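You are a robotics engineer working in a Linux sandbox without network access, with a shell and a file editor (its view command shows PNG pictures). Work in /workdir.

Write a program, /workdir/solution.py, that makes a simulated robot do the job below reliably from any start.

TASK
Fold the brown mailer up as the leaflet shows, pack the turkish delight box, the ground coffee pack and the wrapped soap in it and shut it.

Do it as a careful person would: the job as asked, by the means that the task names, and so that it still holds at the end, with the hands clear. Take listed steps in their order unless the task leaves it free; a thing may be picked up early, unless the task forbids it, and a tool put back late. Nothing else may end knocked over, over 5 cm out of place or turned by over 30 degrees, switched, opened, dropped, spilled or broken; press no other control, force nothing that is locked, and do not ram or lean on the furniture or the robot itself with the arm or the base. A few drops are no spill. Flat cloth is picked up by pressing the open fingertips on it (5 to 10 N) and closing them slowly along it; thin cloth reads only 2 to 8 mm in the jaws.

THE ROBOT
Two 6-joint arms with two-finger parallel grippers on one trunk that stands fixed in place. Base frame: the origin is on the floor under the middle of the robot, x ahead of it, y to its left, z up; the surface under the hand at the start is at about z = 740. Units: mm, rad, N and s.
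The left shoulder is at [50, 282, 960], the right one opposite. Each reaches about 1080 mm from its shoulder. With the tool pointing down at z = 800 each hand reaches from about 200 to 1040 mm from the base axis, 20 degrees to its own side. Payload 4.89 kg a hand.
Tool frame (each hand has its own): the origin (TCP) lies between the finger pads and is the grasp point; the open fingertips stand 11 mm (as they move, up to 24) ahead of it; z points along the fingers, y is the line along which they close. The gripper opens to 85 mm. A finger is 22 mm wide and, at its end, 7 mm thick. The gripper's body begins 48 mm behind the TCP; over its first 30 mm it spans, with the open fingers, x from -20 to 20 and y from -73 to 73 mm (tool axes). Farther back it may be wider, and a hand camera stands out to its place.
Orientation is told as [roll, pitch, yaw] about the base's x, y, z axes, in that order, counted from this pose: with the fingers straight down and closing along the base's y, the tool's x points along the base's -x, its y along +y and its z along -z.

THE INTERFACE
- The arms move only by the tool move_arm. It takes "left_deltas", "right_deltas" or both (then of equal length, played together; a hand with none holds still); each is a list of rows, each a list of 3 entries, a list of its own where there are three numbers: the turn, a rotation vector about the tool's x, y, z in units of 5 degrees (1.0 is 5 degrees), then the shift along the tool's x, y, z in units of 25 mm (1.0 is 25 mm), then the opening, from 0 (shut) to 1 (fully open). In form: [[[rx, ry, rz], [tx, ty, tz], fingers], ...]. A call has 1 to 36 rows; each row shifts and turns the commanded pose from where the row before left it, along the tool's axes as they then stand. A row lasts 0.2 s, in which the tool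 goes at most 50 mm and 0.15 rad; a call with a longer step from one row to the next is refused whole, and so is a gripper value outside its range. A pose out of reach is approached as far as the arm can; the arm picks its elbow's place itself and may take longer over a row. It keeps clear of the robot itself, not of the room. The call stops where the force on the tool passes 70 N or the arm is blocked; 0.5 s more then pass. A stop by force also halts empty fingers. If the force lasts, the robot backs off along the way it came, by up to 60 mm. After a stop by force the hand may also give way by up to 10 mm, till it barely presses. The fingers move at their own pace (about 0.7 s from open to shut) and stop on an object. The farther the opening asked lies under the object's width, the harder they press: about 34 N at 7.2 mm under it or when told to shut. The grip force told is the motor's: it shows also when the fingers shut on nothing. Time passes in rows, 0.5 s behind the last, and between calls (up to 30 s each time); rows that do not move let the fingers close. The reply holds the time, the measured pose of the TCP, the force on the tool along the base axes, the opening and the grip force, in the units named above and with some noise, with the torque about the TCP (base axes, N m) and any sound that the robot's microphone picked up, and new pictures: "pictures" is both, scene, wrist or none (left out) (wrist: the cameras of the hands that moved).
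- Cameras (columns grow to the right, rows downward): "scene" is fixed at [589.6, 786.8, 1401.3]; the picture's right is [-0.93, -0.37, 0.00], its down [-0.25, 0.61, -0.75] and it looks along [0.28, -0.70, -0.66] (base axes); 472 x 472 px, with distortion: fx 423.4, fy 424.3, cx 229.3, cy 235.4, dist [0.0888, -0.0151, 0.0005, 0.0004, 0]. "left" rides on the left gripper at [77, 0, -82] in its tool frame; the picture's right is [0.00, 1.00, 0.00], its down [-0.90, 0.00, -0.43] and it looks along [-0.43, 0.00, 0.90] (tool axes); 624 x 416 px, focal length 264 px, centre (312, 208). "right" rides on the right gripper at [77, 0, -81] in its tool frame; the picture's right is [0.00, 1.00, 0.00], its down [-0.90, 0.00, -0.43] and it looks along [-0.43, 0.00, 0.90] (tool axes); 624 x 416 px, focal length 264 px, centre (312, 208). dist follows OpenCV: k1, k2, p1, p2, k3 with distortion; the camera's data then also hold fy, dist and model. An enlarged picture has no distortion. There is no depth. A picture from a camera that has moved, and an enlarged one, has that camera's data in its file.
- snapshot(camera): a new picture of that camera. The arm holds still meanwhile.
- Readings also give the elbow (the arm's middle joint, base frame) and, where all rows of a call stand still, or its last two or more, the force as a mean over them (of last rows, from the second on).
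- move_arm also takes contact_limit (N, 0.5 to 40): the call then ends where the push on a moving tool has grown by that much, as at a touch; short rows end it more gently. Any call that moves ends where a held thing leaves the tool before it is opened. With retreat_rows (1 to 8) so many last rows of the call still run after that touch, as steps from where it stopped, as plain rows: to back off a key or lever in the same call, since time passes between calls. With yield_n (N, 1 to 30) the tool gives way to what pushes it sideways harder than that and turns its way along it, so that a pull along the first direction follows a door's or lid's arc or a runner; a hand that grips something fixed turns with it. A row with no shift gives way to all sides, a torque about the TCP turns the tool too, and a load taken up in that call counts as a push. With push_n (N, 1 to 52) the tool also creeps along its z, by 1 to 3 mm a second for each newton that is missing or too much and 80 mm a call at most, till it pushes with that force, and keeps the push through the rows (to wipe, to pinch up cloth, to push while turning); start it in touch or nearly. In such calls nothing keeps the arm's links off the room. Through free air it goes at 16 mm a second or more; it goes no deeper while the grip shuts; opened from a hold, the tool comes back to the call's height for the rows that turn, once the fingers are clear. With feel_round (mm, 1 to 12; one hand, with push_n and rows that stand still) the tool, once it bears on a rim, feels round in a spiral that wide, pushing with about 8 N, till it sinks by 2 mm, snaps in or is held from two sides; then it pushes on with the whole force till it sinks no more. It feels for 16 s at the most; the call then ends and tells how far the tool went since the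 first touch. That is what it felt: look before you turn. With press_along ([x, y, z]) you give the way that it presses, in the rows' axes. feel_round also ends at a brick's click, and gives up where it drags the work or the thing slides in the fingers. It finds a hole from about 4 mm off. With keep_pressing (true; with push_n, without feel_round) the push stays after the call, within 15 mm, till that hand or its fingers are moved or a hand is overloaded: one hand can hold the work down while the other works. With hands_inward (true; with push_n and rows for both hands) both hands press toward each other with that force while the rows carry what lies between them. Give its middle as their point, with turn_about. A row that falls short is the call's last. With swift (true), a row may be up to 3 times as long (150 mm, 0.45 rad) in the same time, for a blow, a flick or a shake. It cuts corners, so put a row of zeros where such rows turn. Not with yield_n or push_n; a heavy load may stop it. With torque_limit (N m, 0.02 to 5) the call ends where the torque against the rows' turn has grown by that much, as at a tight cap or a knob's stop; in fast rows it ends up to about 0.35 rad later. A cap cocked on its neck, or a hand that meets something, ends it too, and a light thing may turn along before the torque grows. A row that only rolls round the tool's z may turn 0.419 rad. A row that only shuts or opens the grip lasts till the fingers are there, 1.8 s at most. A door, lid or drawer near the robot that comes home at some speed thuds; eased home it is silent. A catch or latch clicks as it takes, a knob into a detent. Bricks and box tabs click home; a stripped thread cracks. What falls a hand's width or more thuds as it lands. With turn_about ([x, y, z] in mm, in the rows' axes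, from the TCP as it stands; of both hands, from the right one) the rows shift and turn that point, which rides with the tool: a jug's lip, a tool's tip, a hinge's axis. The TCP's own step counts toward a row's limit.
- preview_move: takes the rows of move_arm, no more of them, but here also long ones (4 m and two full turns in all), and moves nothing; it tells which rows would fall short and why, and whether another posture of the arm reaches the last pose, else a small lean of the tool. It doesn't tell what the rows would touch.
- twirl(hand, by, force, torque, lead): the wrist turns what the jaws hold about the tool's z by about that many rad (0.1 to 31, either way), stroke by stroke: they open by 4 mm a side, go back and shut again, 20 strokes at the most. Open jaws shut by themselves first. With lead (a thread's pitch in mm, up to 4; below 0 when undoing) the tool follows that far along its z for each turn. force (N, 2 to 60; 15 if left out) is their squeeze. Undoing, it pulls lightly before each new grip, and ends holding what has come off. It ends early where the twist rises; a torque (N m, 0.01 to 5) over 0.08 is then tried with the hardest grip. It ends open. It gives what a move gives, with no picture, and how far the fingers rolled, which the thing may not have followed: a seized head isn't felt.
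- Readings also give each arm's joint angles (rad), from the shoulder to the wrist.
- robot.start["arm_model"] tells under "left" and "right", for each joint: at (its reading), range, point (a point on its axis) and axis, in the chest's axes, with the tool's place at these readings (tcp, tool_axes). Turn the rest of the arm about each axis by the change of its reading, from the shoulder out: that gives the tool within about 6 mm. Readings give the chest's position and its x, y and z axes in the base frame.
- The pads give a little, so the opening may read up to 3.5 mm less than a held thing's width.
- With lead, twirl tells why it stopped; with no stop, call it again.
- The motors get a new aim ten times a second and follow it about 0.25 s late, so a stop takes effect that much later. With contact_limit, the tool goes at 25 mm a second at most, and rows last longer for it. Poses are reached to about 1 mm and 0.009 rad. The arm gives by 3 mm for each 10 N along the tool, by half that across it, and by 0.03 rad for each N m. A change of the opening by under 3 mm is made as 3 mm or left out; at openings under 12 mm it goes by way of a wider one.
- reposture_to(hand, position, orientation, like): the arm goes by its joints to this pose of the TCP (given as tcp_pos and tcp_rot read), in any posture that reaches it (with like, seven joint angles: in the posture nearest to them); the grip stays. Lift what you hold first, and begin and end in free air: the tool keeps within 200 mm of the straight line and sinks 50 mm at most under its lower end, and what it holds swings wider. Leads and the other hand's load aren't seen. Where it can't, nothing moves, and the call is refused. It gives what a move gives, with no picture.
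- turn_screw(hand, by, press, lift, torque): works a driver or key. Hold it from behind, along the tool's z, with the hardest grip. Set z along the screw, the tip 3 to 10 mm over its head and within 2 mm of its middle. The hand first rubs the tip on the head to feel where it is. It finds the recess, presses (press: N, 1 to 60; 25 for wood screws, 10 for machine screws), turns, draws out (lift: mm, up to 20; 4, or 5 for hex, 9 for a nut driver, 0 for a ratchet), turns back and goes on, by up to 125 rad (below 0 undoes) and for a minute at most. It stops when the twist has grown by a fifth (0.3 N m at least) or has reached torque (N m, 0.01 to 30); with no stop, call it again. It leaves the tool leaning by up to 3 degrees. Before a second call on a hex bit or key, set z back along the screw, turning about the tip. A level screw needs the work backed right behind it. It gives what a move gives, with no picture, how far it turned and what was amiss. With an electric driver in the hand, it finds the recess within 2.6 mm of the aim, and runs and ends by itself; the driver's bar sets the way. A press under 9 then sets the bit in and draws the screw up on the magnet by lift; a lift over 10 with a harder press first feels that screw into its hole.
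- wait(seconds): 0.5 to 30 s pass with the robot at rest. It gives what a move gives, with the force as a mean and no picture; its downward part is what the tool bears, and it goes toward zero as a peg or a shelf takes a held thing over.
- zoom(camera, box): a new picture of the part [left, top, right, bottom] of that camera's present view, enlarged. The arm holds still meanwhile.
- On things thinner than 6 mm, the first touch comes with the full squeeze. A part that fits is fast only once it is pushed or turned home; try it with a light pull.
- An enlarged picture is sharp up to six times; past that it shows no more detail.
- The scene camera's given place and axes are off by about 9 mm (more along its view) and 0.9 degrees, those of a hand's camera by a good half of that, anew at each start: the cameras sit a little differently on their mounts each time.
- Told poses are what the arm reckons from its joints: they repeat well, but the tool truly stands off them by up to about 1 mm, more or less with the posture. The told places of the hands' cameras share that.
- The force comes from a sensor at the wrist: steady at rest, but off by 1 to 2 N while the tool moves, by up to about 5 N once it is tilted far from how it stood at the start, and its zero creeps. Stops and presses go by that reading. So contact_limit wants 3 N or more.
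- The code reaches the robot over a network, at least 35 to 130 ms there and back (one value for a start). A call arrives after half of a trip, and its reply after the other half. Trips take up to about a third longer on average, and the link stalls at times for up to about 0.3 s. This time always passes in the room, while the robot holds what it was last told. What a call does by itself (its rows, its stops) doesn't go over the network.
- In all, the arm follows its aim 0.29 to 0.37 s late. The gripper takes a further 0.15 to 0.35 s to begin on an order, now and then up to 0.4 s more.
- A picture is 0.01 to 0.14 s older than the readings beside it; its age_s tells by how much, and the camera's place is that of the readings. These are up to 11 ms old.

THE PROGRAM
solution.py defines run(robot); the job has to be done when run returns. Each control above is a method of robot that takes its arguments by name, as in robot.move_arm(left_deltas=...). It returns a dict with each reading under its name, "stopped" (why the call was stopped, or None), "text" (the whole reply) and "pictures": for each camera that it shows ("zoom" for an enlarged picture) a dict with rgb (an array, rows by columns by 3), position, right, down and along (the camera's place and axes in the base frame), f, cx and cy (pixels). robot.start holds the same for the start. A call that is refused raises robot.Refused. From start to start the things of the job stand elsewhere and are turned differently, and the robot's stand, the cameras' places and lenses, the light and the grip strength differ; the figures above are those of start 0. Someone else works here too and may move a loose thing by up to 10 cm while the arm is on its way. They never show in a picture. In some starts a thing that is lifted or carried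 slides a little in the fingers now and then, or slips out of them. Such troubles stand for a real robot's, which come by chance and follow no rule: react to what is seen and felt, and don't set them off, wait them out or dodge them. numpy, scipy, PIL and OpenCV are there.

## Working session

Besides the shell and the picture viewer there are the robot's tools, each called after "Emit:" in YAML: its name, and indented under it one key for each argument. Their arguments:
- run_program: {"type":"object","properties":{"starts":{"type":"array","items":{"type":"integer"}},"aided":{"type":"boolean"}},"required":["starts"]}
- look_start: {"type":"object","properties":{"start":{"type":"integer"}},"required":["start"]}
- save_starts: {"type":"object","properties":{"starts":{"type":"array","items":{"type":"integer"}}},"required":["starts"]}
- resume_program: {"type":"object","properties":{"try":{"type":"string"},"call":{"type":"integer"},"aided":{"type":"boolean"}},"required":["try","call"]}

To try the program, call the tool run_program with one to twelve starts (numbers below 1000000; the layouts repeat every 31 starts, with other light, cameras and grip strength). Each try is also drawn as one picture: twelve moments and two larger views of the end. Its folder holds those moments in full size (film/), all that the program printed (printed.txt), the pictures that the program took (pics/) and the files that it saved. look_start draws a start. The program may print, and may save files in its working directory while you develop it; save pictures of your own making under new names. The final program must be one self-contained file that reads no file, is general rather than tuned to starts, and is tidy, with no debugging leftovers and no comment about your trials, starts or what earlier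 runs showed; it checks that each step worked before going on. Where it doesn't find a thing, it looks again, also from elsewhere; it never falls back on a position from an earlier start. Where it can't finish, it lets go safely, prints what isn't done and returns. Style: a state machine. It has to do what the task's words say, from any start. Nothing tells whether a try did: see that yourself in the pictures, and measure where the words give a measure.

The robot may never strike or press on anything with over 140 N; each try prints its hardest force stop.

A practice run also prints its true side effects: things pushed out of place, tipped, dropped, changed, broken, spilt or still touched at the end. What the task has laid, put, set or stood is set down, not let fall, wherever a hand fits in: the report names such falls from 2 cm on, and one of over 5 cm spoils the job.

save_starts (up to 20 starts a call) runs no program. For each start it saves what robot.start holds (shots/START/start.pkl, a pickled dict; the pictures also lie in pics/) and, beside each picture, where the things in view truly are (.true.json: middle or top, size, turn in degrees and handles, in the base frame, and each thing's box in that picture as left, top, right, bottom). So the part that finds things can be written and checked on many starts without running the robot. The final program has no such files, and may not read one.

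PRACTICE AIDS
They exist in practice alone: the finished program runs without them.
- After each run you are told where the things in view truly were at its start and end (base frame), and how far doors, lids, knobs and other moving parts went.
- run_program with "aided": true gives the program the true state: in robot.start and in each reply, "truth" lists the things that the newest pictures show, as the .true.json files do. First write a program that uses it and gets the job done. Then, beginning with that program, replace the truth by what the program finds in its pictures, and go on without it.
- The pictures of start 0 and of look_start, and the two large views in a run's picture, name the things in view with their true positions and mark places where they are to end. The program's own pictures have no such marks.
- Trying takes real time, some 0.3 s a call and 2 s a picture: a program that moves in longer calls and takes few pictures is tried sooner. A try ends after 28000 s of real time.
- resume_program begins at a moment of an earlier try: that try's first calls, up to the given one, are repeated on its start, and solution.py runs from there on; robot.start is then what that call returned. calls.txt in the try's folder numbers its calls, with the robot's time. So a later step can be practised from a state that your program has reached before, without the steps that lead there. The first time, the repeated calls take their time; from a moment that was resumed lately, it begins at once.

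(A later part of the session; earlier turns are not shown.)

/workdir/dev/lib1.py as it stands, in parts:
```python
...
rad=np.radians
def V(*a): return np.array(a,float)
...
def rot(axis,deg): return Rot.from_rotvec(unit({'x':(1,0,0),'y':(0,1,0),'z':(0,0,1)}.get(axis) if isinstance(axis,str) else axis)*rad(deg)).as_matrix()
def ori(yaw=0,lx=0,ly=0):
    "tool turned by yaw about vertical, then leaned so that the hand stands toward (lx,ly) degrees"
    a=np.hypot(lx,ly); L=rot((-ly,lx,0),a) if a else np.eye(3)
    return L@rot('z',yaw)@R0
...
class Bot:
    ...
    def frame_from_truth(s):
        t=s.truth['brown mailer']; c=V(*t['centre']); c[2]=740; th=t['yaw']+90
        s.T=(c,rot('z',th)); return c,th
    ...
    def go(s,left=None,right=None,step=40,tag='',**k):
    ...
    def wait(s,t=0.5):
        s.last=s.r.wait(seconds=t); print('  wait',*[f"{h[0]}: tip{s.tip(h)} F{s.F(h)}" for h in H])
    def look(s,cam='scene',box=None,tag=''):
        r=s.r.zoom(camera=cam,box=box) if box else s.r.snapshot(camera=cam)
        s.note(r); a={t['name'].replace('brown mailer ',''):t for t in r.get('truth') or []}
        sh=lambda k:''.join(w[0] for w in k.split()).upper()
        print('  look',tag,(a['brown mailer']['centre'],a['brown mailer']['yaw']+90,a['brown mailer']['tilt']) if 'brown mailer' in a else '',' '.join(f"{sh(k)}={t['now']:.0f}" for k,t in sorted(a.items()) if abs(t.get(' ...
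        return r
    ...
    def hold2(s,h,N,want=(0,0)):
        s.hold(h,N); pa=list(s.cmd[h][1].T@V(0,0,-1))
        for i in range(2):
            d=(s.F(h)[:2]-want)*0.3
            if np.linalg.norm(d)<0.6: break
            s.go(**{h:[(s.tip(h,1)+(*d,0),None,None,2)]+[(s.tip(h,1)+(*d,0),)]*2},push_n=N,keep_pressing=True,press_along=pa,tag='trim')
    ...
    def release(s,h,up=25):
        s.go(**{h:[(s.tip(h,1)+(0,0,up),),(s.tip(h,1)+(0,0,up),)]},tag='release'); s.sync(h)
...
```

Emit:
run_program:
  starts: [0]
  aided: true

```text
start 0: the program ran to its end; ended at 90 s after 65 calls; force stops 0; side effects: parcel is still touched; parcel left side is still touched; picture: runs/012_start0/film.png
truly, at the start (base frame, mm): brown mailer middle [773.0, 206.0, 741.0], turned -81.0 degrees; turkish delight box middle [710.0, -120.0, 755.0], turned -90.0 degrees; brown mailer inside top [777.0, 207.0, 743.0], turned -81.0 degrees; ground coffee pack middle [775.0, -215.0, 754.0], turned -90.0 degrees; wrapped soap middle [835.0, -115.0, 754.0], turned -90.0 degrees; brown mailer front wall middle [682.0, 192.0, 741.0], turned to 0.0 degrees (shut 90.0, open 0.0); brown mailer left front ear middle [664.0, 313.0, 741.0], turned to -0.0 degrees (shut 90.0, open 0.0); brown mailer left outer wall middle [753.0, 335.0, 741.0], turned to 0.0 degrees (shut 90.0, open 0.0); brown mailer left wall top middle [748.0, 369.0, 741.0], turned to 0.0 degrees (shut 90.0, open 0.0); cream goods tray middle [770.0, -165.0, 747.0], turned -90.0 degrees; brown mailer right front ear middle [701.0, 71.0, 741.0], turned to -0.0 degrees (shut 90.0, open 0.0); brown mailer left inner wall middle [742.0, 403.0, 741.0], turned to 0.0 degrees (shut 90.0, open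 0.0); brown mailer back wall middle [865.0, 220.0, 741.0], turned to -0.0 degrees (shut 90.0, open 0.0); brown mailer right outer wall middle [793.0, 78.0, 741.0], turned to 0.0 degrees (shut 90.0, open 0.0); brown mailer left back ear middle [845.0, 341.0, 741.0], turned to 0.0 degrees (shut 90.0, open 0.0); brown mailer right wall top middle [799.0, 43.0, 741.0], turned to 0.0 degrees (shut 90.0, open 0.0)
truly, at the end (base frame, mm): brown mailer middle [774.0, 205.0, 742.0], turned -80.0 degrees; turkish delight box middle [710.0, -120.0, 755.0], turned -90.0 degrees; brown mailer inside top [778.0, 206.0, 743.0], turned -80.0 degrees; ground coffee pack middle [775.0, -215.0, 754.0], turned -90.0 degrees; wrapped soap middle [835.0, -115.0, 754.0], turned -90.0 degrees; brown mailer back wall middle [866.0, 221.0, 742.0], turned to 0.1 degrees (shut 90.0, open 0.0); brown mailer left back ear middle [844.0, 341.0, 742.0], turned to 0.1 degrees (shut 90.0, open 0.0); brown mailer right front ear middle [705.0, 69.0, 742.0], turned to -0.0 degrees (shut 90.0, open 0.0); brown mailer left outer wall middle [753.0, 334.0, 742.0], turned to 0.0 degrees (shut 90.0, open 0.0); brown mailer front wall middle [683.0, 190.0, 742.0], turned to -0.1 degrees (shut 90.0, open 0.0); brown mailer left wall top middle [747.0, 368.0, 742.0], turned to -0.0 degrees (shut 90.0, open 0.0); brown mailer lid middle [956.0, 236.0, 742.0], turned to -0.1 degrees (shut 90.0, open 0.0); brown mailer left lid wing middle [939.0, 345.0, 742.0], turned to 0.0 degrees (shut 90.0, open 0.0); brown mailer left inner wall middle [741.0, 402.0, 742.0], turned to -0.1 degrees (shut 90.0, open 0.0); brown mailer left front ear middle [664.0, 311.0, 742.0], turned to -0.0 degrees (shut 90.0, open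 0.0); brown mailer right outer wall middle [796.0, 77.0, 742.0], turned to 0.2 degrees (shut 90.0, open 0.0)
truly, parts that move: brown mailer front wall turns from 90 (shut) to 0 (open) degrees: 0 at the start, -0.1 to 4 on the way, -0.1 at the end; brown mailer left front ear turns from 90 (shut) to 0 (open) degrees: -0 at the start, -0.1 to -0 on the way, -0 at the end; brown mailer left outer wall turns from 90 (shut) to 0 (open) degrees: 0 at the start, 0 to 0.1 on the way, 0 at the end; brown mailer left wall top turns from 90 (shut) to 0 (open) degrees: 0 at the start, 0 to 0 on the way, -0 at the end; brown mailer right front ear turns from 90 (shut) to 0 (open) degrees: -0 at the start, -0.1 to -0 on the way, -0 at the end; brown mailer left inner wall turns from 90 (shut) to 0 (open) degrees: 0 at the start, -0.1 to 0 on the way, -0.1 at the end; brown mailer back wall turns from 90 (shut) to 0 (open) degrees: -0 at the start, -0 to 1.1 on the way, 0.1 at the end; brown mailer right outer wall turns from 90 (shut) to 0 (open) degrees: 0 at the start, 0 to 0.2 on the way, 0.2 at the end
```

```bash
cd /workdir; d=$(ls -d runs/* | tail -1); grep -v 'look  (' $d/log.txt
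```

```text
 t3 l: tip[45.1 55.1  3.7] e[ 0.1  0.1 -0.3] F[ 0.3 -1.   1. ] w85.3 r: tip[-145.5  -68.7   59.9] e[-0.5  1.3 -0.1] F[-0.2  0.3  0.3] w0.0 
hold t5 l: tip[45.5 54.8  2.6] e[0. 0. 0.] F[-11.7   2.5  30.4] w85.5 
trim t6 l: tip[45.5 55.1  2.5] e[0. 0. 0.] F[ 4.4 -0.9 28.6] w85.5 
VAR 0 0 3 t0 [-137.8  -69.9   -0.4] t [-134.9  -70.3    5.5] F [-2.4  1.  -0.4] angle 2.9 edge 3.2
VAR 0 0 6 t0 [-138.1  -69.9   -0.5] t [-134.   -71.4    5.6] F [-4.2 -0.7 -0.8] angle 3.6 edge 4.0
VAR 0 4 4 t0 [-138.7  -69.8    0. ] t [-133.9  -70.     5.8] F [-3.4  1.6 -0.3] angle 3.5 edge 3.8
VAR 0 -8 4 t0 [-138.3  -70.1    1. ] t [-134.1  -70.5    7. ] F [-4.  -0.6 -0.5] angle 3.8 edge 4.2
VAR -45 0 4 t0 [-138.7  -70.6    0.2] t [-134.6  -70.8    6.6] F [-2.5 -0.  -0.9] angle 3.6 edge 4.0
VAR -90 0 3 t0 [-134.1  -70.    -0.2] t [-128.9  -71.3    5.9] F [-2.3  0.2 -1. ] angle 3.4 edge 3.7
VAR -90 0 6 t0 [-134.3  -70.6   -0. ] t [-128.1  -72.1    5.9] F [-5.5  0.2  0. ] angle 4.0 edge 4.4
VAR -90 6 4 t0 [-134.3  -69.9    0.5] t [-123.1  -71.9    7.4] F [0.4 0.7 0.7] angle -0.1 edge -0.1
VAR -90 -8 4 t0 [-134.5  -70.     1.1] t [-124.4  -71.8    8.5] F [-0.3  0.2  0.8] angle -0.1 edge -0.1
best (np.float64(-1.5063600664871304), -90, 7, 0, 6)
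 t80 r: tip[-136.7  -69.8   14.9] e[ 0.3  0.2 -0.1] F[0.3 0.1 0.5] w0.0 
 t81 r: tip[-133.4  -70.5   -0.5] e[ 0.6 -0.5 -0.2] F[0.8 0.7 0.7] w0.0 
settle t82 r: tip[-134.2  -69.6   -0. ] e[ 0.4 -0.1  0. ] F[0.5 0.5 1.2] w0.0 
settle t84 r: tip[-134.7  -70.7   -0.3] e[-0.3 -0.8 -0. ] F[0.3 0.9 1. ] w0.0 
 t88 r: tip[-112.1  -71.1   43.2] e[0. 0. 0.] F[0.1 0.2 1. ] w0.0 
  look peeled ([774.0, 205.0, 742.0], 10.0, 0) 
 t90 r: tip[-144.2  -69.7    8.6] e[0.8 0.3 0.6] F[0.8 0.5 1.2] w0.0 
  look free ([774.0, 205.0, 742.0], 10.0, 0) 
```

```bash
cd /workdir
cat dev/lib1.py > solution.py; cat >> solution.py <<'E'
def run(robot):
    b=Bot(robot); b.frame_from_truth(); b.T=(b.T[0],rot('z',8.8))
    b.go(left=[((0,0,30),ori(0,0,0),85),((0,0,4),)],right=[((-200,-200,160),ori(0,0,0),0)])
    b.go(left=[((0,0,-0.5),),((0,0,-0.5),)])
    c0=b.T[0]; b.T=(c0+(-50,10,0),rot('z',4))
    b.go(left=[((0,0,-0.5),ori(0))],step=8); b.look()
    b.T=(V(665,225,740),np.eye(3))
    b.go(left=[((0,0,-3),),((0,0,-3),ori(0))],step=8); b.look()
    b.go(left=[((0,0,-3),)]); b.release('left'); b.look(); c,th=b.frame_from_truth()
    if c[0]>672:
        b.go(left=[((0,0,20),ori(0)),((0,0,-3),),((0,0,-3),)]); b.T=(V(660,225,740),np.eye(3)); b.go(left=[((0,0,-3),ori(0))],step=8); b.release('left'); b.look(); c,th=b.frame_from_truth()
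    if c[0]>682: return
    b.go(left=[((40,55,20),ori(0,5,0)),((40,55,4),)]); b.hold2('left',20,(1,0))
    h='right'; y=-65
    def mv(*p,**k): b.go(**{h:[(q,) for q in p]},**k)
    b.go(right=[((-160,y,60),ori(0,-35,0)),((-160,y,-18),),((-128,y,-18),),((-122,y,10),None,None,4),((-112,y,28),ori(0,-15,0),None,3),((-94,y,42),ori(0),None,3)])
    def arc(a):
        a=rad(a)
        if a<rad(80): return (-61.5-11-63*np.cos(a)-1.5*np.sin(a),y,max(2,min(63*np.sin(a)-10,44)))
        return (-61.5-11-45*np.cos(a)-1.5*np.sin(a),y,1.5+45*np.sin(a)-1.5*np.cos(a))
    mv(*[arc(q) for q in np.arange(80,151,10)],step=12); b.wait(); b.look(tag='150')
    if b.truth['front wall']['now']<60: return
    mv(*[arc(q) for q in np.arange(150,55,-15)],step=20); b.look(tag='released')
    mv(*[arc(q) for q in np.arange(60,171,10)],step=20); b.wait(); b.look(tag='170')
    mv(arc(175),arc(178),step=3); b.wait(); b.look(tag='178')
    mv(*[arc(q) for q in np.arange(170,55,-15)],step=20); b.look(tag='released')
    mv((-110,y,85),(-35,y,85),(-35,y,45))
    def back(a):
        a=rad(a); return (-61.5+11-45*np.cos(a)+1.5*np.sin(a),y,1.5+45*np.sin(a)+1.5*np.cos(a))
    for a in (70,45,10):
        mv(*[back(q) for q in list(np.arange(90,a,-15))+[a]],step=20); b.wait(); b.look(tag=f'back {a}')
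        mv(*[back(q) for q in np.arange(a,101,15)],(-35,y,45),step=20); b.look(tag='released')
    mv((-35,y,85),(-130,y,85),(-130,y,35)); mv(*[arc(q) for q in np.arange(50,151,10)],step=20); b.wait(4); b.look(tag='150')
    mv(*[arc(q) for q in np.arange(150,55,-15)],step=20); b.look(tag='released')
E
```

```text
(no output)
```

Emit:
run_program:
  starts: [0]
  aided: true

```text
start 0: the program ran to its end; ended at 70 s after 52 calls; force stops 0; side effects: parcel is still touched; parcel back is still touched; picture: runs/013_start0/film.png
truly, at the start (base frame, mm): brown mailer middle [773.0, 206.0, 741.0], turned -81.0 degrees; turkish delight box middle [710.0, -120.0, 755.0], turned -90.0 degrees; brown mailer inside top [777.0, 207.0, 743.0], turned -81.0 degrees; ground coffee pack middle [775.0, -215.0, 754.0], turned -90.0 degrees; wrapped soap middle [835.0, -115.0, 754.0], turned -90.0 degrees; brown mailer front wall middle [682.0, 192.0, 741.0], turned to 0.0 degrees (shut 90.0, open 0.0); brown mailer left front ear middle [664.0, 313.0, 741.0], turned to -0.0 degrees (shut 90.0, open 0.0); brown mailer left outer wall middle [753.0, 335.0, 741.0], turned to 0.0 degrees (shut 90.0, open 0.0); brown mailer left wall top middle [748.0, 369.0, 741.0], turned to 0.0 degrees (shut 90.0, open 0.0); cream goods tray middle [770.0, -165.0, 747.0], turned -90.0 degrees; brown mailer right front ear middle [701.0, 71.0, 741.0], turned to -0.0 degrees (shut 90.0, open 0.0); brown mailer left inner wall middle [742.0, 403.0, 741.0], turned to 0.0 degrees (shut 90.0, open 0.0); brown mailer back wall middle [865.0, 220.0, 741.0], turned to -0.0 degrees (shut 90.0, open 0.0); brown mailer right outer wall middle [793.0, 78.0, 741.0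], turned to 0.0 degrees (shut 90.0, open 0.0); brown mailer left back ear middle [845.0, 341.0, 741.0], turned to 0.0 degrees (shut 90.0, open 0.0); brown mailer right wall top middle [799.0, 43.0, 741.0], turned to 0.0 degrees (shut 90.0, open 0.0)
truly, at the end (base frame, mm): brown mailer middle [661.0, 219.0, 742.0], turned -83.0 degrees; turkish delight box middle [710.0, -120.0, 755.0], turned -90.0 degrees; brown mailer inside top [665.0, 220.0, 743.0], turned -83.0 degrees; ground coffee pack middle [775.0, -215.0, 754.0], turned -90.0 degrees; wrapped soap middle [835.0, -115.0, 754.0], turned -90.0 degrees; brown mailer back wall middle [754.0, 230.0, 741.0], turned to 0.1 degrees (shut 90.0, open 0.0); brown mailer right front ear middle [596.0, 91.0, 769.0], turned to -27.2 degrees (shut 90.0, open 0.0); brown mailer front wall middle [594.0, 211.0, 772.0], turned to 79.5 degrees (shut 90.0, open 0.0); brown mailer left back ear middle [738.0, 351.0, 742.0], turned to 0.1 degrees (shut 90.0, open 0.0); brown mailer left outer wall middle [646.0, 348.0, 742.0], turned to 0.3 degrees (shut 90.0, open 0.0); brown mailer left wall top middle [642.0, 383.0, 742.0], turned to -0.0 degrees (shut 90.0, open 0.0); brown mailer right outer wall middle [676.0, 90.0, 742.0], turned to 0.2 degrees (shut 90.0, open 0.0); brown mailer lid middle [844.0, 241.0, 742.0], turned to -0.0 degrees (shut 90.0, open 0.0); brown mailer left lid wing middle [832.0, 351.0, 742.0], turned to 0.2 degrees (shut 90.0, open 0.0); brown mailer left front ear middle [565.0, 326.0, 768.0], turned to -34.5 degrees (shut 90.0, open 0.0); brown mailer left inner wall middle [637.0, 417.0, 742.0], turned to -0.0 degrees (shut 90.0, open 0.0)
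truly, parts that move: brown mailer front wall turns from 90 (shut) to 0 (open) degrees: 0 at the start, 0 to 161 on the way, 79.5 at the end; brown mailer left front ear turns from 90 (shut) to 0 (open) degrees: -0 at the start, -77.4 to -0 on the way, -34.5 at the end; brown mailer left outer wall turns from 90 (shut) to 0 (open) degrees: 0 at the start, 0 to 0.5 on the way, 0.3 at the end; brown mailer left wall top turns from 90 (shut) to 0 (open) degrees: 0 at the start, 0 to 0 on the way, -0 at the end; brown mailer right front ear turns from 90 (shut) to 0 (open) degrees: -0 at the start, -77.4 to -0 on the way, -27.2 at the end; brown mailer left inner wall turns from 90 (shut) to 0 (open) degrees: 0 at the start, 0 to 0 on the way, -0 at the end; brown mailer back wall turns from 90 (shut) to 0 (open) degrees: -0 at the start, -0 to 3.4 on the way, 0.1 at the end; brown mailer right outer wall turns from 90 (shut) to 0 (open) degrees: 0 at the start, 0 to 0.8 on the way, 0.2 at the end
```

```bash
cd /workdir; d=$(ls -d runs/* | tail -1); cat $d/log.txt
```

```text
 t2 l: tip[-0.5  0.3  4. ] e[-0.5  0.3 -0. ] F[ 0.4 -1.4  0.2] w85.3 r: tip[-200.  -199.8  160.3] e[-0.   0.2  0.3] F[0.  0.2 0.5] w0.0 
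 t3 l: tip[-0.5  0.2  2.5] e[-0.5  0.2  3. ] F[-1.  -0.3  6.4] w85.5 
 t6 l: tip[ 1.1 -0.   2.7] e[ 1.1 -0.   3.2] F[ 2.1 -0.9  5.2] w85.5 
  look  ([740.0, 209.0, 741.0], 7.0, 0) 
 t8 l: tip[ 1.  -1.1  1.5] e[ 1.  -1.1  4.5] F[ 4.  -0.7  9. ] w86.8 
  look  ([699.0, 212.0, 741.0], 5.0, 0) 
 t9 l: tip[ 1.  -1.1  1.5] e[ 1.  -1.1  4.5] F[ 3.5 -0.5  9.9] w86.8 
   TEXT stopped in row 2 (left hand): the held thing left the tool; the commanded pose is now the measured one
release t10 l: tip[-1.2 -0.3 21.3] e[0. 0. 0.] F[0.5 0.  0.5] w85.3 stopped in row 2 (
  look  ([699.0, 212.0, 742.0], 5.0, 0) 
 t12 l: tip[ 0.1 -0.1  2.3] e[ 0.1 -0.1  5.3] F[-4.9  1.3 12.8] w85.5 
 t14 l: tip[ 3.4 -1.5  1.3] e[ 3.4 -1.5  4.3] F[ 4.1 -2.   9.4] w86.8 
   TEXT stopped in row 2 (left hand): the held thing left the tool; the commanded pose is now the measured one
release t15 l: tip[-0.2 -0.1 21.6] e[0. 0. 0.] F[ 0.7  0.  -1. ] w85.3 stopped in row 2 (
  look  ([668.0, 218.0, 741.0], 3.0, 0) 
 t16 l: tip[40.1 55.1  4.3] e[0.1 0.1 0.3] F[ 0.5 -0.2  0.4] w85.3 
hold t18 l: tip[40.  54.9  2.8] e[0. 0. 0.] F[-6.8  1.6 20.8] w85.5 
trim t20 l: tip[40.1 54.9  2.8] e[0. 0. 0.] F[ 1.7  0.9 18.4] w85.5 
 t25 r: tip[-95.1 -64.   43. ] e[-1.1  1.   1. ] F[-4.   1.7  0.1] w0.0 
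 t27 r: tip[-35.5 -64.2  30.1] e[-1.2  0.8  4.8] F[-6.9  0.7  8.9] w0.0 
  wait l: tip[41.  54.9  2.7] F[ 2.6 -0.9 19.2] r: tip[-34.9 -63.9  29.8] F[-5.6  0.3  8.2]
  look 150 ([671.0, 216.0, 741.0], 4.0, 0) FW=141 LFE=-12 RFE=-12
 t31 r: tip[-105.4  -64.5   44.5] e[-0.1  0.5  0.5] F[0.5 0.4 0.2] w0.0 
  look released ([671.0, 216.0, 741.0], 4.0, 0) FW=76
 t34 r: tip[-31.1 -64.6  24.1] e[-2.7  0.4 13.3] F[-13.4  -4.5  26.2] w0.0 
  wait l: tip[41.  54.9  2.6] F[ 2.1 -0.9 21.5] r: tip[-27.5 -64.8  17.5] F[-2.5 -0.2 13.7]
  look 170 ([671.0, 216.0, 741.0], 4.0, 0) FW=159 LFE=-70 RFE=-70
 t37 r: tip[-26.9 -64.6  16.1] e[ 0.7  0.4 11.5] F[-6.4 -2.4 21.1] w0.0 
  wait l: tip[41.  54.9  2.6] F[ 2.6 -0.7 20.3] r: tip[-26.9 -64.6  16. ] F[-6.6 -2.3 21.2]
  look 178 ([671.0, 216.0, 741.0], 4.0, 0) FW=161 LFE=-77 RFE=-77
 t40 r: tip[-100.6  -64.9   44.5] e[-0.1  0.1  0.5] F[0.2 0.8 0.6] w0.0 
  look released ([671.0, 216.0, 741.0], 4.0, 0) FW=92 LFE=-40 RFE=-40
 t42 r: tip[-35.  -64.7  45.7] e[0.  0.3 0.7] F[-0.3  0.5  0.8] w0.0 
 t44 r: tip[-63.3 -63.5  46.9] e[1.2 1.5 2.6] F[4.2 1.9 2.7] w0.0 
  wait l: tip[39.7 55.1  2.8] F[ 2.2  0.8 18.8] r: tip[-63.8 -63.9  46.4] F[3.1 1.4 1.7]
  look back 70 ([668.0, 218.0, 743.0], 2.0, 2) BW=2 FW=71 LFE=-40 RFE=-31
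 t46 r: tip[-35.5 -65.   45.6] e[-0.5 -0.   0.6] F[0.7 0.1 0.9] w0.0 
  look released ([668.0, 218.0, 741.0], 3.0, 0) FW=80 LFE=-40 RFE=-31
 t48 r: tip[-78.3 -64.9  41.3] e[2.9 0.1 6.9] F[ 5.6 -1.5 12. ] w0.0 
  wait l: tip[37.9 55.4  3.1] F[-4.5  1.3 21.1] r: tip[-78.8 -65.1  41. ] F[ 5.2 -1.3 11.4]
  look back 45 ([664.0, 219.0, 745.0], 1.0, 3) BW=3 FW=52 LFE=-38 RFE=-21
 t51 r: tip[-35.7 -65.1  45.3] e[-0.7 -0.1  0.3] F[-0.1  0.1  0.8] w0.0 
  look released ([664.0, 219.0, 742.0], 1.0, 0) FW=77 LFE=-36 RFE=-22
 t54 r: tip[-94.  -65.2  13.3] e[ 0.5 -0.2  2.5] F[ 1.7 -2.2  5.7] w0.0 
  wait l: tip[36.7 55.6  1.1] F[-9.1  1.7 20.6] r: tip[-94.1 -65.2  13. ] F[ 1.7 -1.9  5.4]
  look back 10 ([655.0, 217.0, 743.0], 4.0, 1) BW=2 FW=13 RFE=-5
 t57 r: tip[-35.7 -64.9  45.2] e[-0.7  0.1  0.2] F[-0.4  0.   1.1] w0.0 
  look released ([656.0, 217.0, 743.0], 4.0, 1) BW=1 FW=41 RFE=-7
 t60 r: tip[-133.3  -64.9   39. ] e[-3.3  0.1  4. ] F[-9.2 -3.1 10.1] w0.0 
 t62 r: tip[-36.1 -63.8  28.1] e[-1.9  1.2  2.8] F[-4.3  0.8  5.6] w0.0 
  wait l: tip[39.6 56.9  1. ] F[ 0.1  3.  20.1] r: tip[-35.6 -63.8  27.5] F[-2.9  1.   4.4]
  look 150 ([661.0, 219.0, 741.0], 7.0, 0) FW=148 LFE=-39 RFE=-37
 t70 r: tip[-105.8  -65.2   44.2] e[-0.5 -0.2  0.2] F[0.2 0.5 1.1] w0.0 
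  look released ([661.0, 219.0, 742.0], 7.0, 0) FW=80 LFE=-34 RFE=-27
```

```bash
cd /workdir; ls; ls runs dev; cat dev/lib1.py
```

```text
dev
m.png
m_left.png
m_right.png
m_scene.png
pics
runs
shots
solution.py
start0
dev:
lib0.py
lib1.py
mont.py

runs:
003_start0
004_start0
005_start0
006_start0
007_start0
008_start0
009_start0
010_start0
011_start0
012_start0
013_start0
import numpy as np, cv2, pickle, time
from scipy.spatial.transform import Rotation as Rot
from PIL import Image
np.set_printoptions(precision=1,suppress=True,linewidth=200)
R0=np.diag([-1.,1.,-1.]); H=('left','right')
rad=np.radians
def V(*a): return np.array(a,float)
def unit(v): v=np.array(v,float); return v/np.linalg.norm(v)
def rpy2R(r): return Rot.from_euler('xyz',r).as_matrix()@R0
def R2rpy(R): return Rot.from_matrix(R@R0).as_euler('xyz')
def rot(axis,deg): return Rot.from_rotvec(unit({'x':(1,0,0),'y':(0,1,0),'z':(0,0,1)}.get(axis) if isinstance(axis,str) else axis)*rad(deg)).as_matrix()
def ori(yaw=0,lx=0,ly=0):
    "tool turned by yaw about vertical, then leaned so that the hand stands toward (lx,ly) degrees"
    a=np.hypot(lx,ly); L=rot((-ly,lx,0),a) if a else np.eye(3)
    return L@rot('z',yaw)@R0
def ahead(w): 
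    return 11+np.sqrt(57.5**2-(37-(85-w)/2)**2)-44
_log=open('log.txt','w')
_print=print
def print(*a): _print(*a,file=_log,flush=True)
class Bot:
    def __init__(s,robot):
        s.r=robot; s.last=robot.start; s.T=(V(0,0,0),np.eye(3)); s.truth={}
        s.cmd={h:s.meas(h) for h in H}
        s.g={h:min(85,s.last[h+'_grip_width']) for h in H}
        for h in H:
            if s.last[h+'_finger_force']>5: s.g[h]=0
        s.note(s.last); s.verbose=True
    def note(s,r):
        for t in r.get('truth') or []: s.truth[t['name'].replace('brown mailer ','')]=t
    def frame_from_truth(s):
        t=s.truth['brown mailer']; c=V(*t['centre']); c[2]=740; th=t['yaw']+90
        s.T=(c,rot('z',th)); return c,th
    def meas(s,h): return V(*s.last[h+'_tcp_pos']),rpy2R(s.last[h+'_tcp_rot'])
    def tip(s,h,cmd=False):
        p,R=s.cmd[h] if cmd else s.meas(h)
        return s.T[1].T@(p+R[:,2]*ahead(s.g[h])-s.T[0])
    def R(s,h): return s.T[1].T@s.cmd[h][1]
    def F(s,h): return s.T[1].T@V(*s.last[h+'_wrist_force'])
    def expand(s,h,wps,step):
        "wps: list of (tip in mailer frame, R in mailer frame or None, width or None[, rows])"
        p0,Rc=s.cmd[h]; g=s.g[h]; out=[]
        for w in wps:
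            w=list(w)+[None]*(4-len(w))
            R=Rc if w[1] is None else s.T[1]@w[1]
            g1=g if w[2] is None else w[2]
            t0=p0+Rc[:,2]*ahead(g); t1=s.T[0]+s.T[1]@V(*w[0])
            p=t1-R[:,2]*ahead(g1)
            rv=Rot.from_matrix(Rc.T@R).as_rotvec()
            n=w[3] or int(max(1,np.ceil(max(np.linalg.norm(p-p0),np.linalg.norm(t1-t0))/step-1e-6),np.ceil(np.linalg.norm(rv)/0.13)))
            for i in range(1,n+1):
                Ri=Rc@Rot.from_rotvec(rv*i/n).as_matrix(); gi=g+(g1-g)*i/n
                out.append((t0+(t1-t0)*i/n-Ri[:,2]*ahead(gi),Ri,gi))
            p0,Rc,g=p,R,g1
        return out
    def go(s,left=None,right=None,step=40,tag='',**k):
        P={h:s.expand(h,w,step) for h,w in(('left',left),('right',right)) if w is not None}
        n=max(map(len,P.values()))
        for h in P: P[h]+= [P[h][-1]]*(n-len(P[h]))
        for a in range(0,n,36):
            args={}
            for h in P:
                p0,Rc=s.cmd[h]; rows=[]
                for p,R,g in P[h][a:a+36]:
                    rows.append([list(Rot.from_matrix(Rc.T@R).as_rotvec()/rad(5)),list(Rc.T@(p-p0)/25),float(np.clip(g/85,0,1))]); p0,Rc=p,R
                args[h+'_deltas']=rows; s.cmd[h]=(p0,Rc); s.g[h]=g
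            kk=dict(k)
            if a+36<n: kk.pop('pictures',None)
            s.last=s.r.move_arm(**args,**kk); s.note(s.last)
            odd=[l for l in s.last['text'].split('\n') if not l.startswith(('t:','left_','right_','chest','truth')) and 'joints allow' not in l]
            if odd: print('   TEXT',' | '.join(odd)[:420])
            if s.last['stopped'] or 'push_n' in k or 'yield_n' in k or any('short' in o for o in odd):
                for h in P: s.cmd[h]=s.meas(h)
                if s.last['stopped']: break
        if s.verbose:
            print(tag,'t%.0f'%s.last['t'],*[f"{h[0]}: tip{s.tip(h)} e{s.tip(h)-s.tip(h,1)} F{s.F(h)} w{s.last[h+'_grip_width']}" for h in P],(s.last['stopped'] or '')[:18])
        return s.last
    def wait(s,t=0.5):
        s.last=s.r.wait(seconds=t); print('  wait',*[f"{h[0]}: tip{s.tip(h)} F{s.F(h)}" for h in H])
    def look(s,cam='scene',box=None,tag=''):
        r=s.r.zoom(camera=cam,box=box) if box else s.r.snapshot(camera=cam)
        s.note(r); a={t['name'].replace('brown mailer ',''):t for t in r.get('truth') or []}
        sh=lambda k:''.join(w[0] for w in k.split()).upper()
        print('  look',tag,(a['brown mailer']['centre'],a['brown mailer']['yaw']+90,a['brown mailer']['tilt']) if 'brown mailer' in a else '',' '.join(f"{sh(k)}={t['now']:.0f}" for k,t in sorted(a.items()) if abs(t.get('now',0))>0.9))
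        return r
    def aim(s,cam,pt,half,tag=''):
        "zoom on a mailer-frame point"
        P=s.T[0]+s.T[1]@V(*pt); c=s.r.start['pictures'][cam]
        pos,A=V(*c['position']),np.array([c['right'],c['down'],c['along']])
        if cam!='scene':
            p0,Ra=V(*s.r.start[cam+'_tcp_pos']),rpy2R(s.r.start[cam+'_tcp_rot']); p,R=s.meas(cam)
            pos=p+R@Ra.T@(pos-p0); A=A@Ra@R.T
        q=A@(P-pos); u=c['cx']+c['f']*q[0]/q[2]; v=c['cy']+c['f']*q[1]/q[2]; h=half*c['f']/q[2]; Hh,W=c['rgb'].shape[:2]; w=h*W/Hh
        u=np.clip(u,w,W-w); v=np.clip(v,h,Hh-h)
        return s.look(cam,[int(max(0,u-w)),int(max(0,v-h)),int(min(W,u+w)),int(min(Hh,v+h))],tag)
    def hold(s,h,N):
        s.go(**{h:[(s.tip(h,1),)]*6},push_n=N,keep_pressing=True,tag='hold',press_along=list(s.cmd[h][1].T@V(0,0,-1)))
    def hold2(s,h,N,want=(0,0)):
        s.hold(h,N); pa=list(s.cmd[h][1].T@V(0,0,-1))
        for i in range(2):
            d=(s.F(h)[:2]-want)*0.3
            if np.linalg.norm(d)<0.6: break
            s.go(**{h:[(s.tip(h,1)+(*d,0),None,None,2)]+[(s.tip(h,1)+(*d,0),)]*2},push_n=N,keep_pressing=True,press_along=pa,tag='trim')
    def sync(s,h): s.cmd[h]=s.meas(h)
    def release(s,h,up=25):
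        s.go(**{h:[(s.tip(h,1)+(0,0,up),),(s.tip(h,1)+(0,0,up),)]},tag='release'); s.sync(h)
    def settle(s,h,p):
        for i in range(2):
            e=s.tip(h)-p
            if np.abs(e).max()<0.35: break
            s.go(**{h:[(s.tip(h,1)-e,)]*2},tag='settle')
```

View /workdir/start0/pics/000_scene.png

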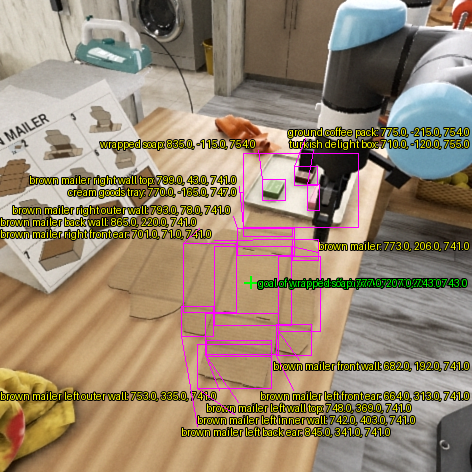

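```bash
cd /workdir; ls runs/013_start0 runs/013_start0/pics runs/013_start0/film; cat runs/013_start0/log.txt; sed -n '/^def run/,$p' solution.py
```

```text
runs/013_start0:
calls.txt
film
film.png
log.txt
pics
printed.txt
solution.py

runs/013_start0/film:
00_0s.png
01_6s.png
02_11s.png
03_20s.png
04_28s.png
05_35s.png
06_40s.png
07_47s.png
08_51s.png
09_57s.png
10_67s.png
11_70s.png

runs/013_start0/pics:
000_left.json
000_left.png
000_right.json
000_right.png
000_scene.json
000_scene.png
005_scene.json
005_scene.png
007_scene.json
007_scene.png
010_scene.json
010_scene.png
014_scene.json
014_scene.png
023_scene.json
023_scene.png
025_scene.json
025_scene.png
028_scene.json
028_scene.png
031_scene.json
031_scene.png
033_scene.json
033_scene.png
037_scene.json
037_scene.png
039_scene.json
039_scene.png
042_scene.json
042_scene.png
044_scene.json
044_scene.png
047_scene.json
047_scene.png
049_scene.json
049_scene.png
054_scene.json
054_scene.png
056_scene.json
056_scene.png
 t2 l: tip[-0.5  0.3  4. ] e[-0.5  0.3 -0. ] F[ 0.4 -1.4  0.2] w85.3 r: tip[-200.  -199.8  160.3] e[-0.   0.2  0.3] F[0.  0.2 0.5] w0.0 
 t3 l: tip[-0.5  0.2  2.5] e[-0.5  0.2  3. ] F[-1.  -0.3  6.4] w85.5 
 t6 l: tip[ 1.1 -0.   2.7] e[ 1.1 -0.   3.2] F[ 2.1 -0.9  5.2] w85.5 
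  look  ([740.0, 209.0, 741.0], 7.0, 0) 
 t8 l: tip[ 1.  -1.1  1.5] e[ 1.  -1.1  4.5] F[ 4.  -0.7  9. ] w86.8 
  look  ([699.0, 212.0, 741.0], 5.0, 0) 
 t9 l: tip[ 1.  -1.1  1.5] e[ 1.  -1.1  4.5] F[ 3.5 -0.5  9.9] w86.8 
   TEXT stopped in row 2 (left hand): the held thing left the tool; the commanded pose is now the measured one
release t10 l: tip[-1.2 -0.3 21.3] e[0. 0. 0.] F[0.5 0.  0.5] w85.3 stopped in row 2 (
  look  ([699.0, 212.0, 742.0], 5.0, 0) 
 t12 l: tip[ 0.1 -0.1  2.3] e[ 0.1 -0.1  5.3] F[-4.9  1.3 12.8] w85.5 
 t14 l: tip[ 3.4 -1.5  1.3] e[ 3.4 -1.5  4.3] F[ 4.1 -2.   9.4] w86.8 
   TEXT stopped in row 2 (left hand): the held thing left the tool; the commanded pose is now the measured one
release t15 l: tip[-0.2 -0.1 21.6] e[0. 0. 0.] F[ 0.7  0.  -1. ] w85.3 stopped in row 2 (
  look  ([668.0, 218.0, 741.0], 3.0, 0) 
 t16 l: tip[40.1 55.1  4.3] e[0.1 0.1 0.3] F[ 0.5 -0.2  0.4] w85.3 
hold t18 l: tip[40.  54.9  2.8] e[0. 0. 0.] F[-6.8  1.6 20.8] w85.5 
trim t20 l: tip[40.1 54.9  2.8] e[0. 0. 0.] F[ 1.7  0.9 18.4] w85.5 
 t25 r: tip[-95.1 -64.   43. ] e[-1.1  1.   1. ] F[-4.   1.7  0.1] w0.0 
 t27 r: tip[-35.5 -64.2  30.1] e[-1.2  0.8  4.8] F[-6.9  0.7  8.9] w0.0 
  wait l: tip[41.  54.9  2.7] F[ 2.6 -0.9 19.2] r: tip[-34.9 -63.9  29.8] F[-5.6  0.3  8.2]
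  look 150 ([671.0, 216.0, 741.0], 4.0, 0) FW=141 LFE=-12 RFE=-12
 t31 r: tip[-105.4  -64.5   44.5] e[-0.1  0.5  0.5] F[0.5 0.4 0.2] w0.0 
  look released ([671.0, 216.0, 741.0], 4.0, 0) FW=76
 t34 r: tip[-31.1 -64.6  24.1] e[-2.7  0.4 13.3] F[-13.4  -4.5  26.2] w0.0 
  wait l: tip[41.  54.9  2.6] F[ 2.1 -0.9 21.5] r: tip[-27.5 -64.8  17.5] F[-2.5 -0.2 13.7]
  look 170 ([671.0, 216.0, 741.0], 4.0, 0) FW=159 LFE=-70 RFE=-70
 t37 r: tip[-26.9 -64.6  16.1] e[ 0.7  0.4 11.5] F[-6.4 -2.4 21.1] w0.0 
  wait l: tip[41.  54.9  2.6] F[ 2.6 -0.7 20.3] r: tip[-26.9 -64.6  16. ] F[-6.6 -2.3 21.2]
  look 178 ([671.0, 216.0, 741.0], 4.0, 0) FW=161 LFE=-77 RFE=-77
 t40 r: tip[-100.6  -64.9   44.5] e[-0.1  0.1  0.5] F[0.2 0.8 0.6] w0.0 
  look released ([671.0, 216.0, 741.0], 4.0, 0) FW=92 LFE=-40 RFE=-40
 t42 r: tip[-35.  -64.7  45.7] e[0.  0.3 0.7] F[-0.3  0.5  0.8] w0.0 
 t44 r: tip[-63.3 -63.5  46.9] e[1.2 1.5 2.6] F[4.2 1.9 2.7] w0.0 
  wait l: tip[39.7 55.1  2.8] F[ 2.2  0.8 18.8] r: tip[-63.8 -63.9  46.4] F[3.1 1.4 1.7]
  look back 70 ([668.0, 218.0, 743.0], 2.0, 2) BW=2 FW=71 LFE=-40 RFE=-31
 t46 r: tip[-35.5 -65.   45.6] e[-0.5 -0.   0.6] F[0.7 0.1 0.9] w0.0 
  look released ([668.0, 218.0, 741.0], 3.0, 0) FW=80 LFE=-40 RFE=-31
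 t48 r: tip[-78.3 -64.9  41.3] e[2.9 0.1 6.9] F[ 5.6 -1.5 12. ] w0.0 
  wait l: tip[37.9 55.4  3.1] F[-4.5  1.3 21.1] r: tip[-78.8 -65.1  41. ] F[ 5.2 -1.3 11.4]
  look back 45 ([664.0, 219.0, 745.0], 1.0, 3) BW=3 FW=52 LFE=-38 RFE=-21
 t51 r: tip[-35.7 -65.1  45.3] e[-0.7 -0.1  0.3] F[-0.1  0.1  0.8] w0.0 
  look released ([664.0, 219.0, 742.0], 1.0, 0) FW=77 LFE=-36 RFE=-22
 t54 r: tip[-94.  -65.2  13.3] e[ 0.5 -0.2  2.5] F[ 1.7 -2.2  5.7] w0.0 
  wait l: tip[36.7 55.6  1.1] F[-9.1  1.7 20.6] r: tip[-94.1 -65.2  13. ] F[ 1.7 -1.9  5.4]
  look back 10 ([655.0, 217.0, 743.0], 4.0, 1) BW=2 FW=13 RFE=-5
 t57 r: tip[-35.7 -64.9  45.2] e[-0.7  0.1  0.2] F[-0.4  0.   1.1] w0.0 
  look released ([656.0, 217.0, 743.0], 4.0, 1) BW=1 FW=41 RFE=-7
 t60 r: tip[-133.3  -64.9   39. ] e[-3.3  0.1  4. ] F[-9.2 -3.1 10.1] w0.0 
 t62 r: tip[-36.1 -63.8  28.1] e[-1.9  1.2  2.8] F[-4.3  0.8  5.6] w0.0 
  wait l: tip[39.6 56.9  1. ] F[ 0.1  3.  20.1] r: tip[-35.6 -63.8  27.5] F[-2.9  1.   4.4]
  look 150 ([661.0, 219.0, 741.0], 7.0, 0) FW=148 LFE=-39 RFE=-37
 t70 r: tip[-105.8  -65.2   44.2] e[-0.5 -0.2  0.2] F[0.2 0.5 1.1] w0.0 
  look released ([661.0, 219.0, 742.0], 7.0, 0) FW=80 LFE=-34 RFE=-27
def run(robot):
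    b=Bot(robot); b.frame_from_truth(); b.T=(b.T[0],rot('z',8.8))
    b.go(left=[((0,0,30),ori(0,0,0),85),((0,0,4),)],right=[((-200,-200,160),ori(0,0,0),0)])
    b.go(left=[((0,0,-0.5),),((0,0,-0.5),)])
    c0=b.T[0]; b.T=(c0+(-50,10,0),rot('z',4))
    b.go(left=[((0,0,-0.5),ori(0))],step=8); b.look()
    b.T=(V(665,225,740),np.eye(3))
    b.go(left=[((0,0,-3),),((0,0,-3),ori(0))],step=8); b.look()
    b.go(left=[((0,0,-3),)]); b.release('left'); b.look(); c,th=b.frame_from_truth()
    if c[0]>672:
        b.go(left=[((0,0,20),ori(0)),((0,0,-3),),((0,0,-3),)]); b.T=(V(660,225,740),np.eye(3)); b.go(left=[((0,0,-3),ori(0))],step=8); b.release('left'); b.look(); c,th=b.frame_from_truth()
    if c[0]>682: return
    b.go(left=[((40,55,20),ori(0,5,0)),((40,55,4),)]); b.hold2('left',20,(1,0))
    h='right'; y=-65
    def mv(*p,**k): b.go(**{h:[(q,) for q in p]},**k)
    b.go(right=[((-160,y,60),ori(0,-35,0)),((-160,y,-18),),((-128,y,-18),),((-122,y,10),None,None,4),((-112,y,28),ori(0,-15,0),None,3),((-94,y,42),ori(0),None,3)])
    def arc(a):
        a=rad(a)
        if a<rad(80): return (-61.5-11-63*np.cos(a)-1.5*np.sin(a),y,max(2,min(63*np.sin(a)-10,44)))
        return (-61.5-11-45*np.cos(a)-1.5*np.sin(a),y,1.5+45*np.sin(a)-1.5*np.cos(a))
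    mv(*[arc(q) for q in np.arange(80,151,10)],step=12); b.wait(); b.look(tag='150')
    if b.truth['front wall']['now']<60: return
    mv(*[arc(q) for q in np.arange(150,55,-15)],step=20); b.look(tag='released')
    mv(*[arc(q) for q in np.arange(60,171,10)],step=20); b.wait(); b.look(tag='170')
    mv(arc(175),arc(178),step=3); b.wait(); b.look(tag='178')
    mv(*[arc(q) for q in np.arange(170,55,-15)],step=20); b.look(tag='released')
    mv((-110,y,85),(-35,y,85),(-35,y,45))
    def back(a):
        a=rad(a); return (-61.5+11-45*np.cos(a)+1.5*np.sin(a),y,1.5+45*np.sin(a)+1.5*np.cos(a))
    for a in (70,45,10):
        mv(*[back(q) for q in list(np.arange(90,a,-15))+[a]],step=20); b.wait(); b.look(tag=f'back {a}')
        mv(*[back(q) for q in np.arange(a,101,15)],(-35,y,45),step=20); b.look(tag='released')
    mv((-35,y,85),(-130,y,85),(-130,y,35)); mv(*[arc(q) for q in np.arange(50,151,10)],step=20); b.wait(4); b.look(tag='150')
    mv(*[arc(q) for q in np.arange(150,55,-15)],step=20); b.look(tag='released')
```

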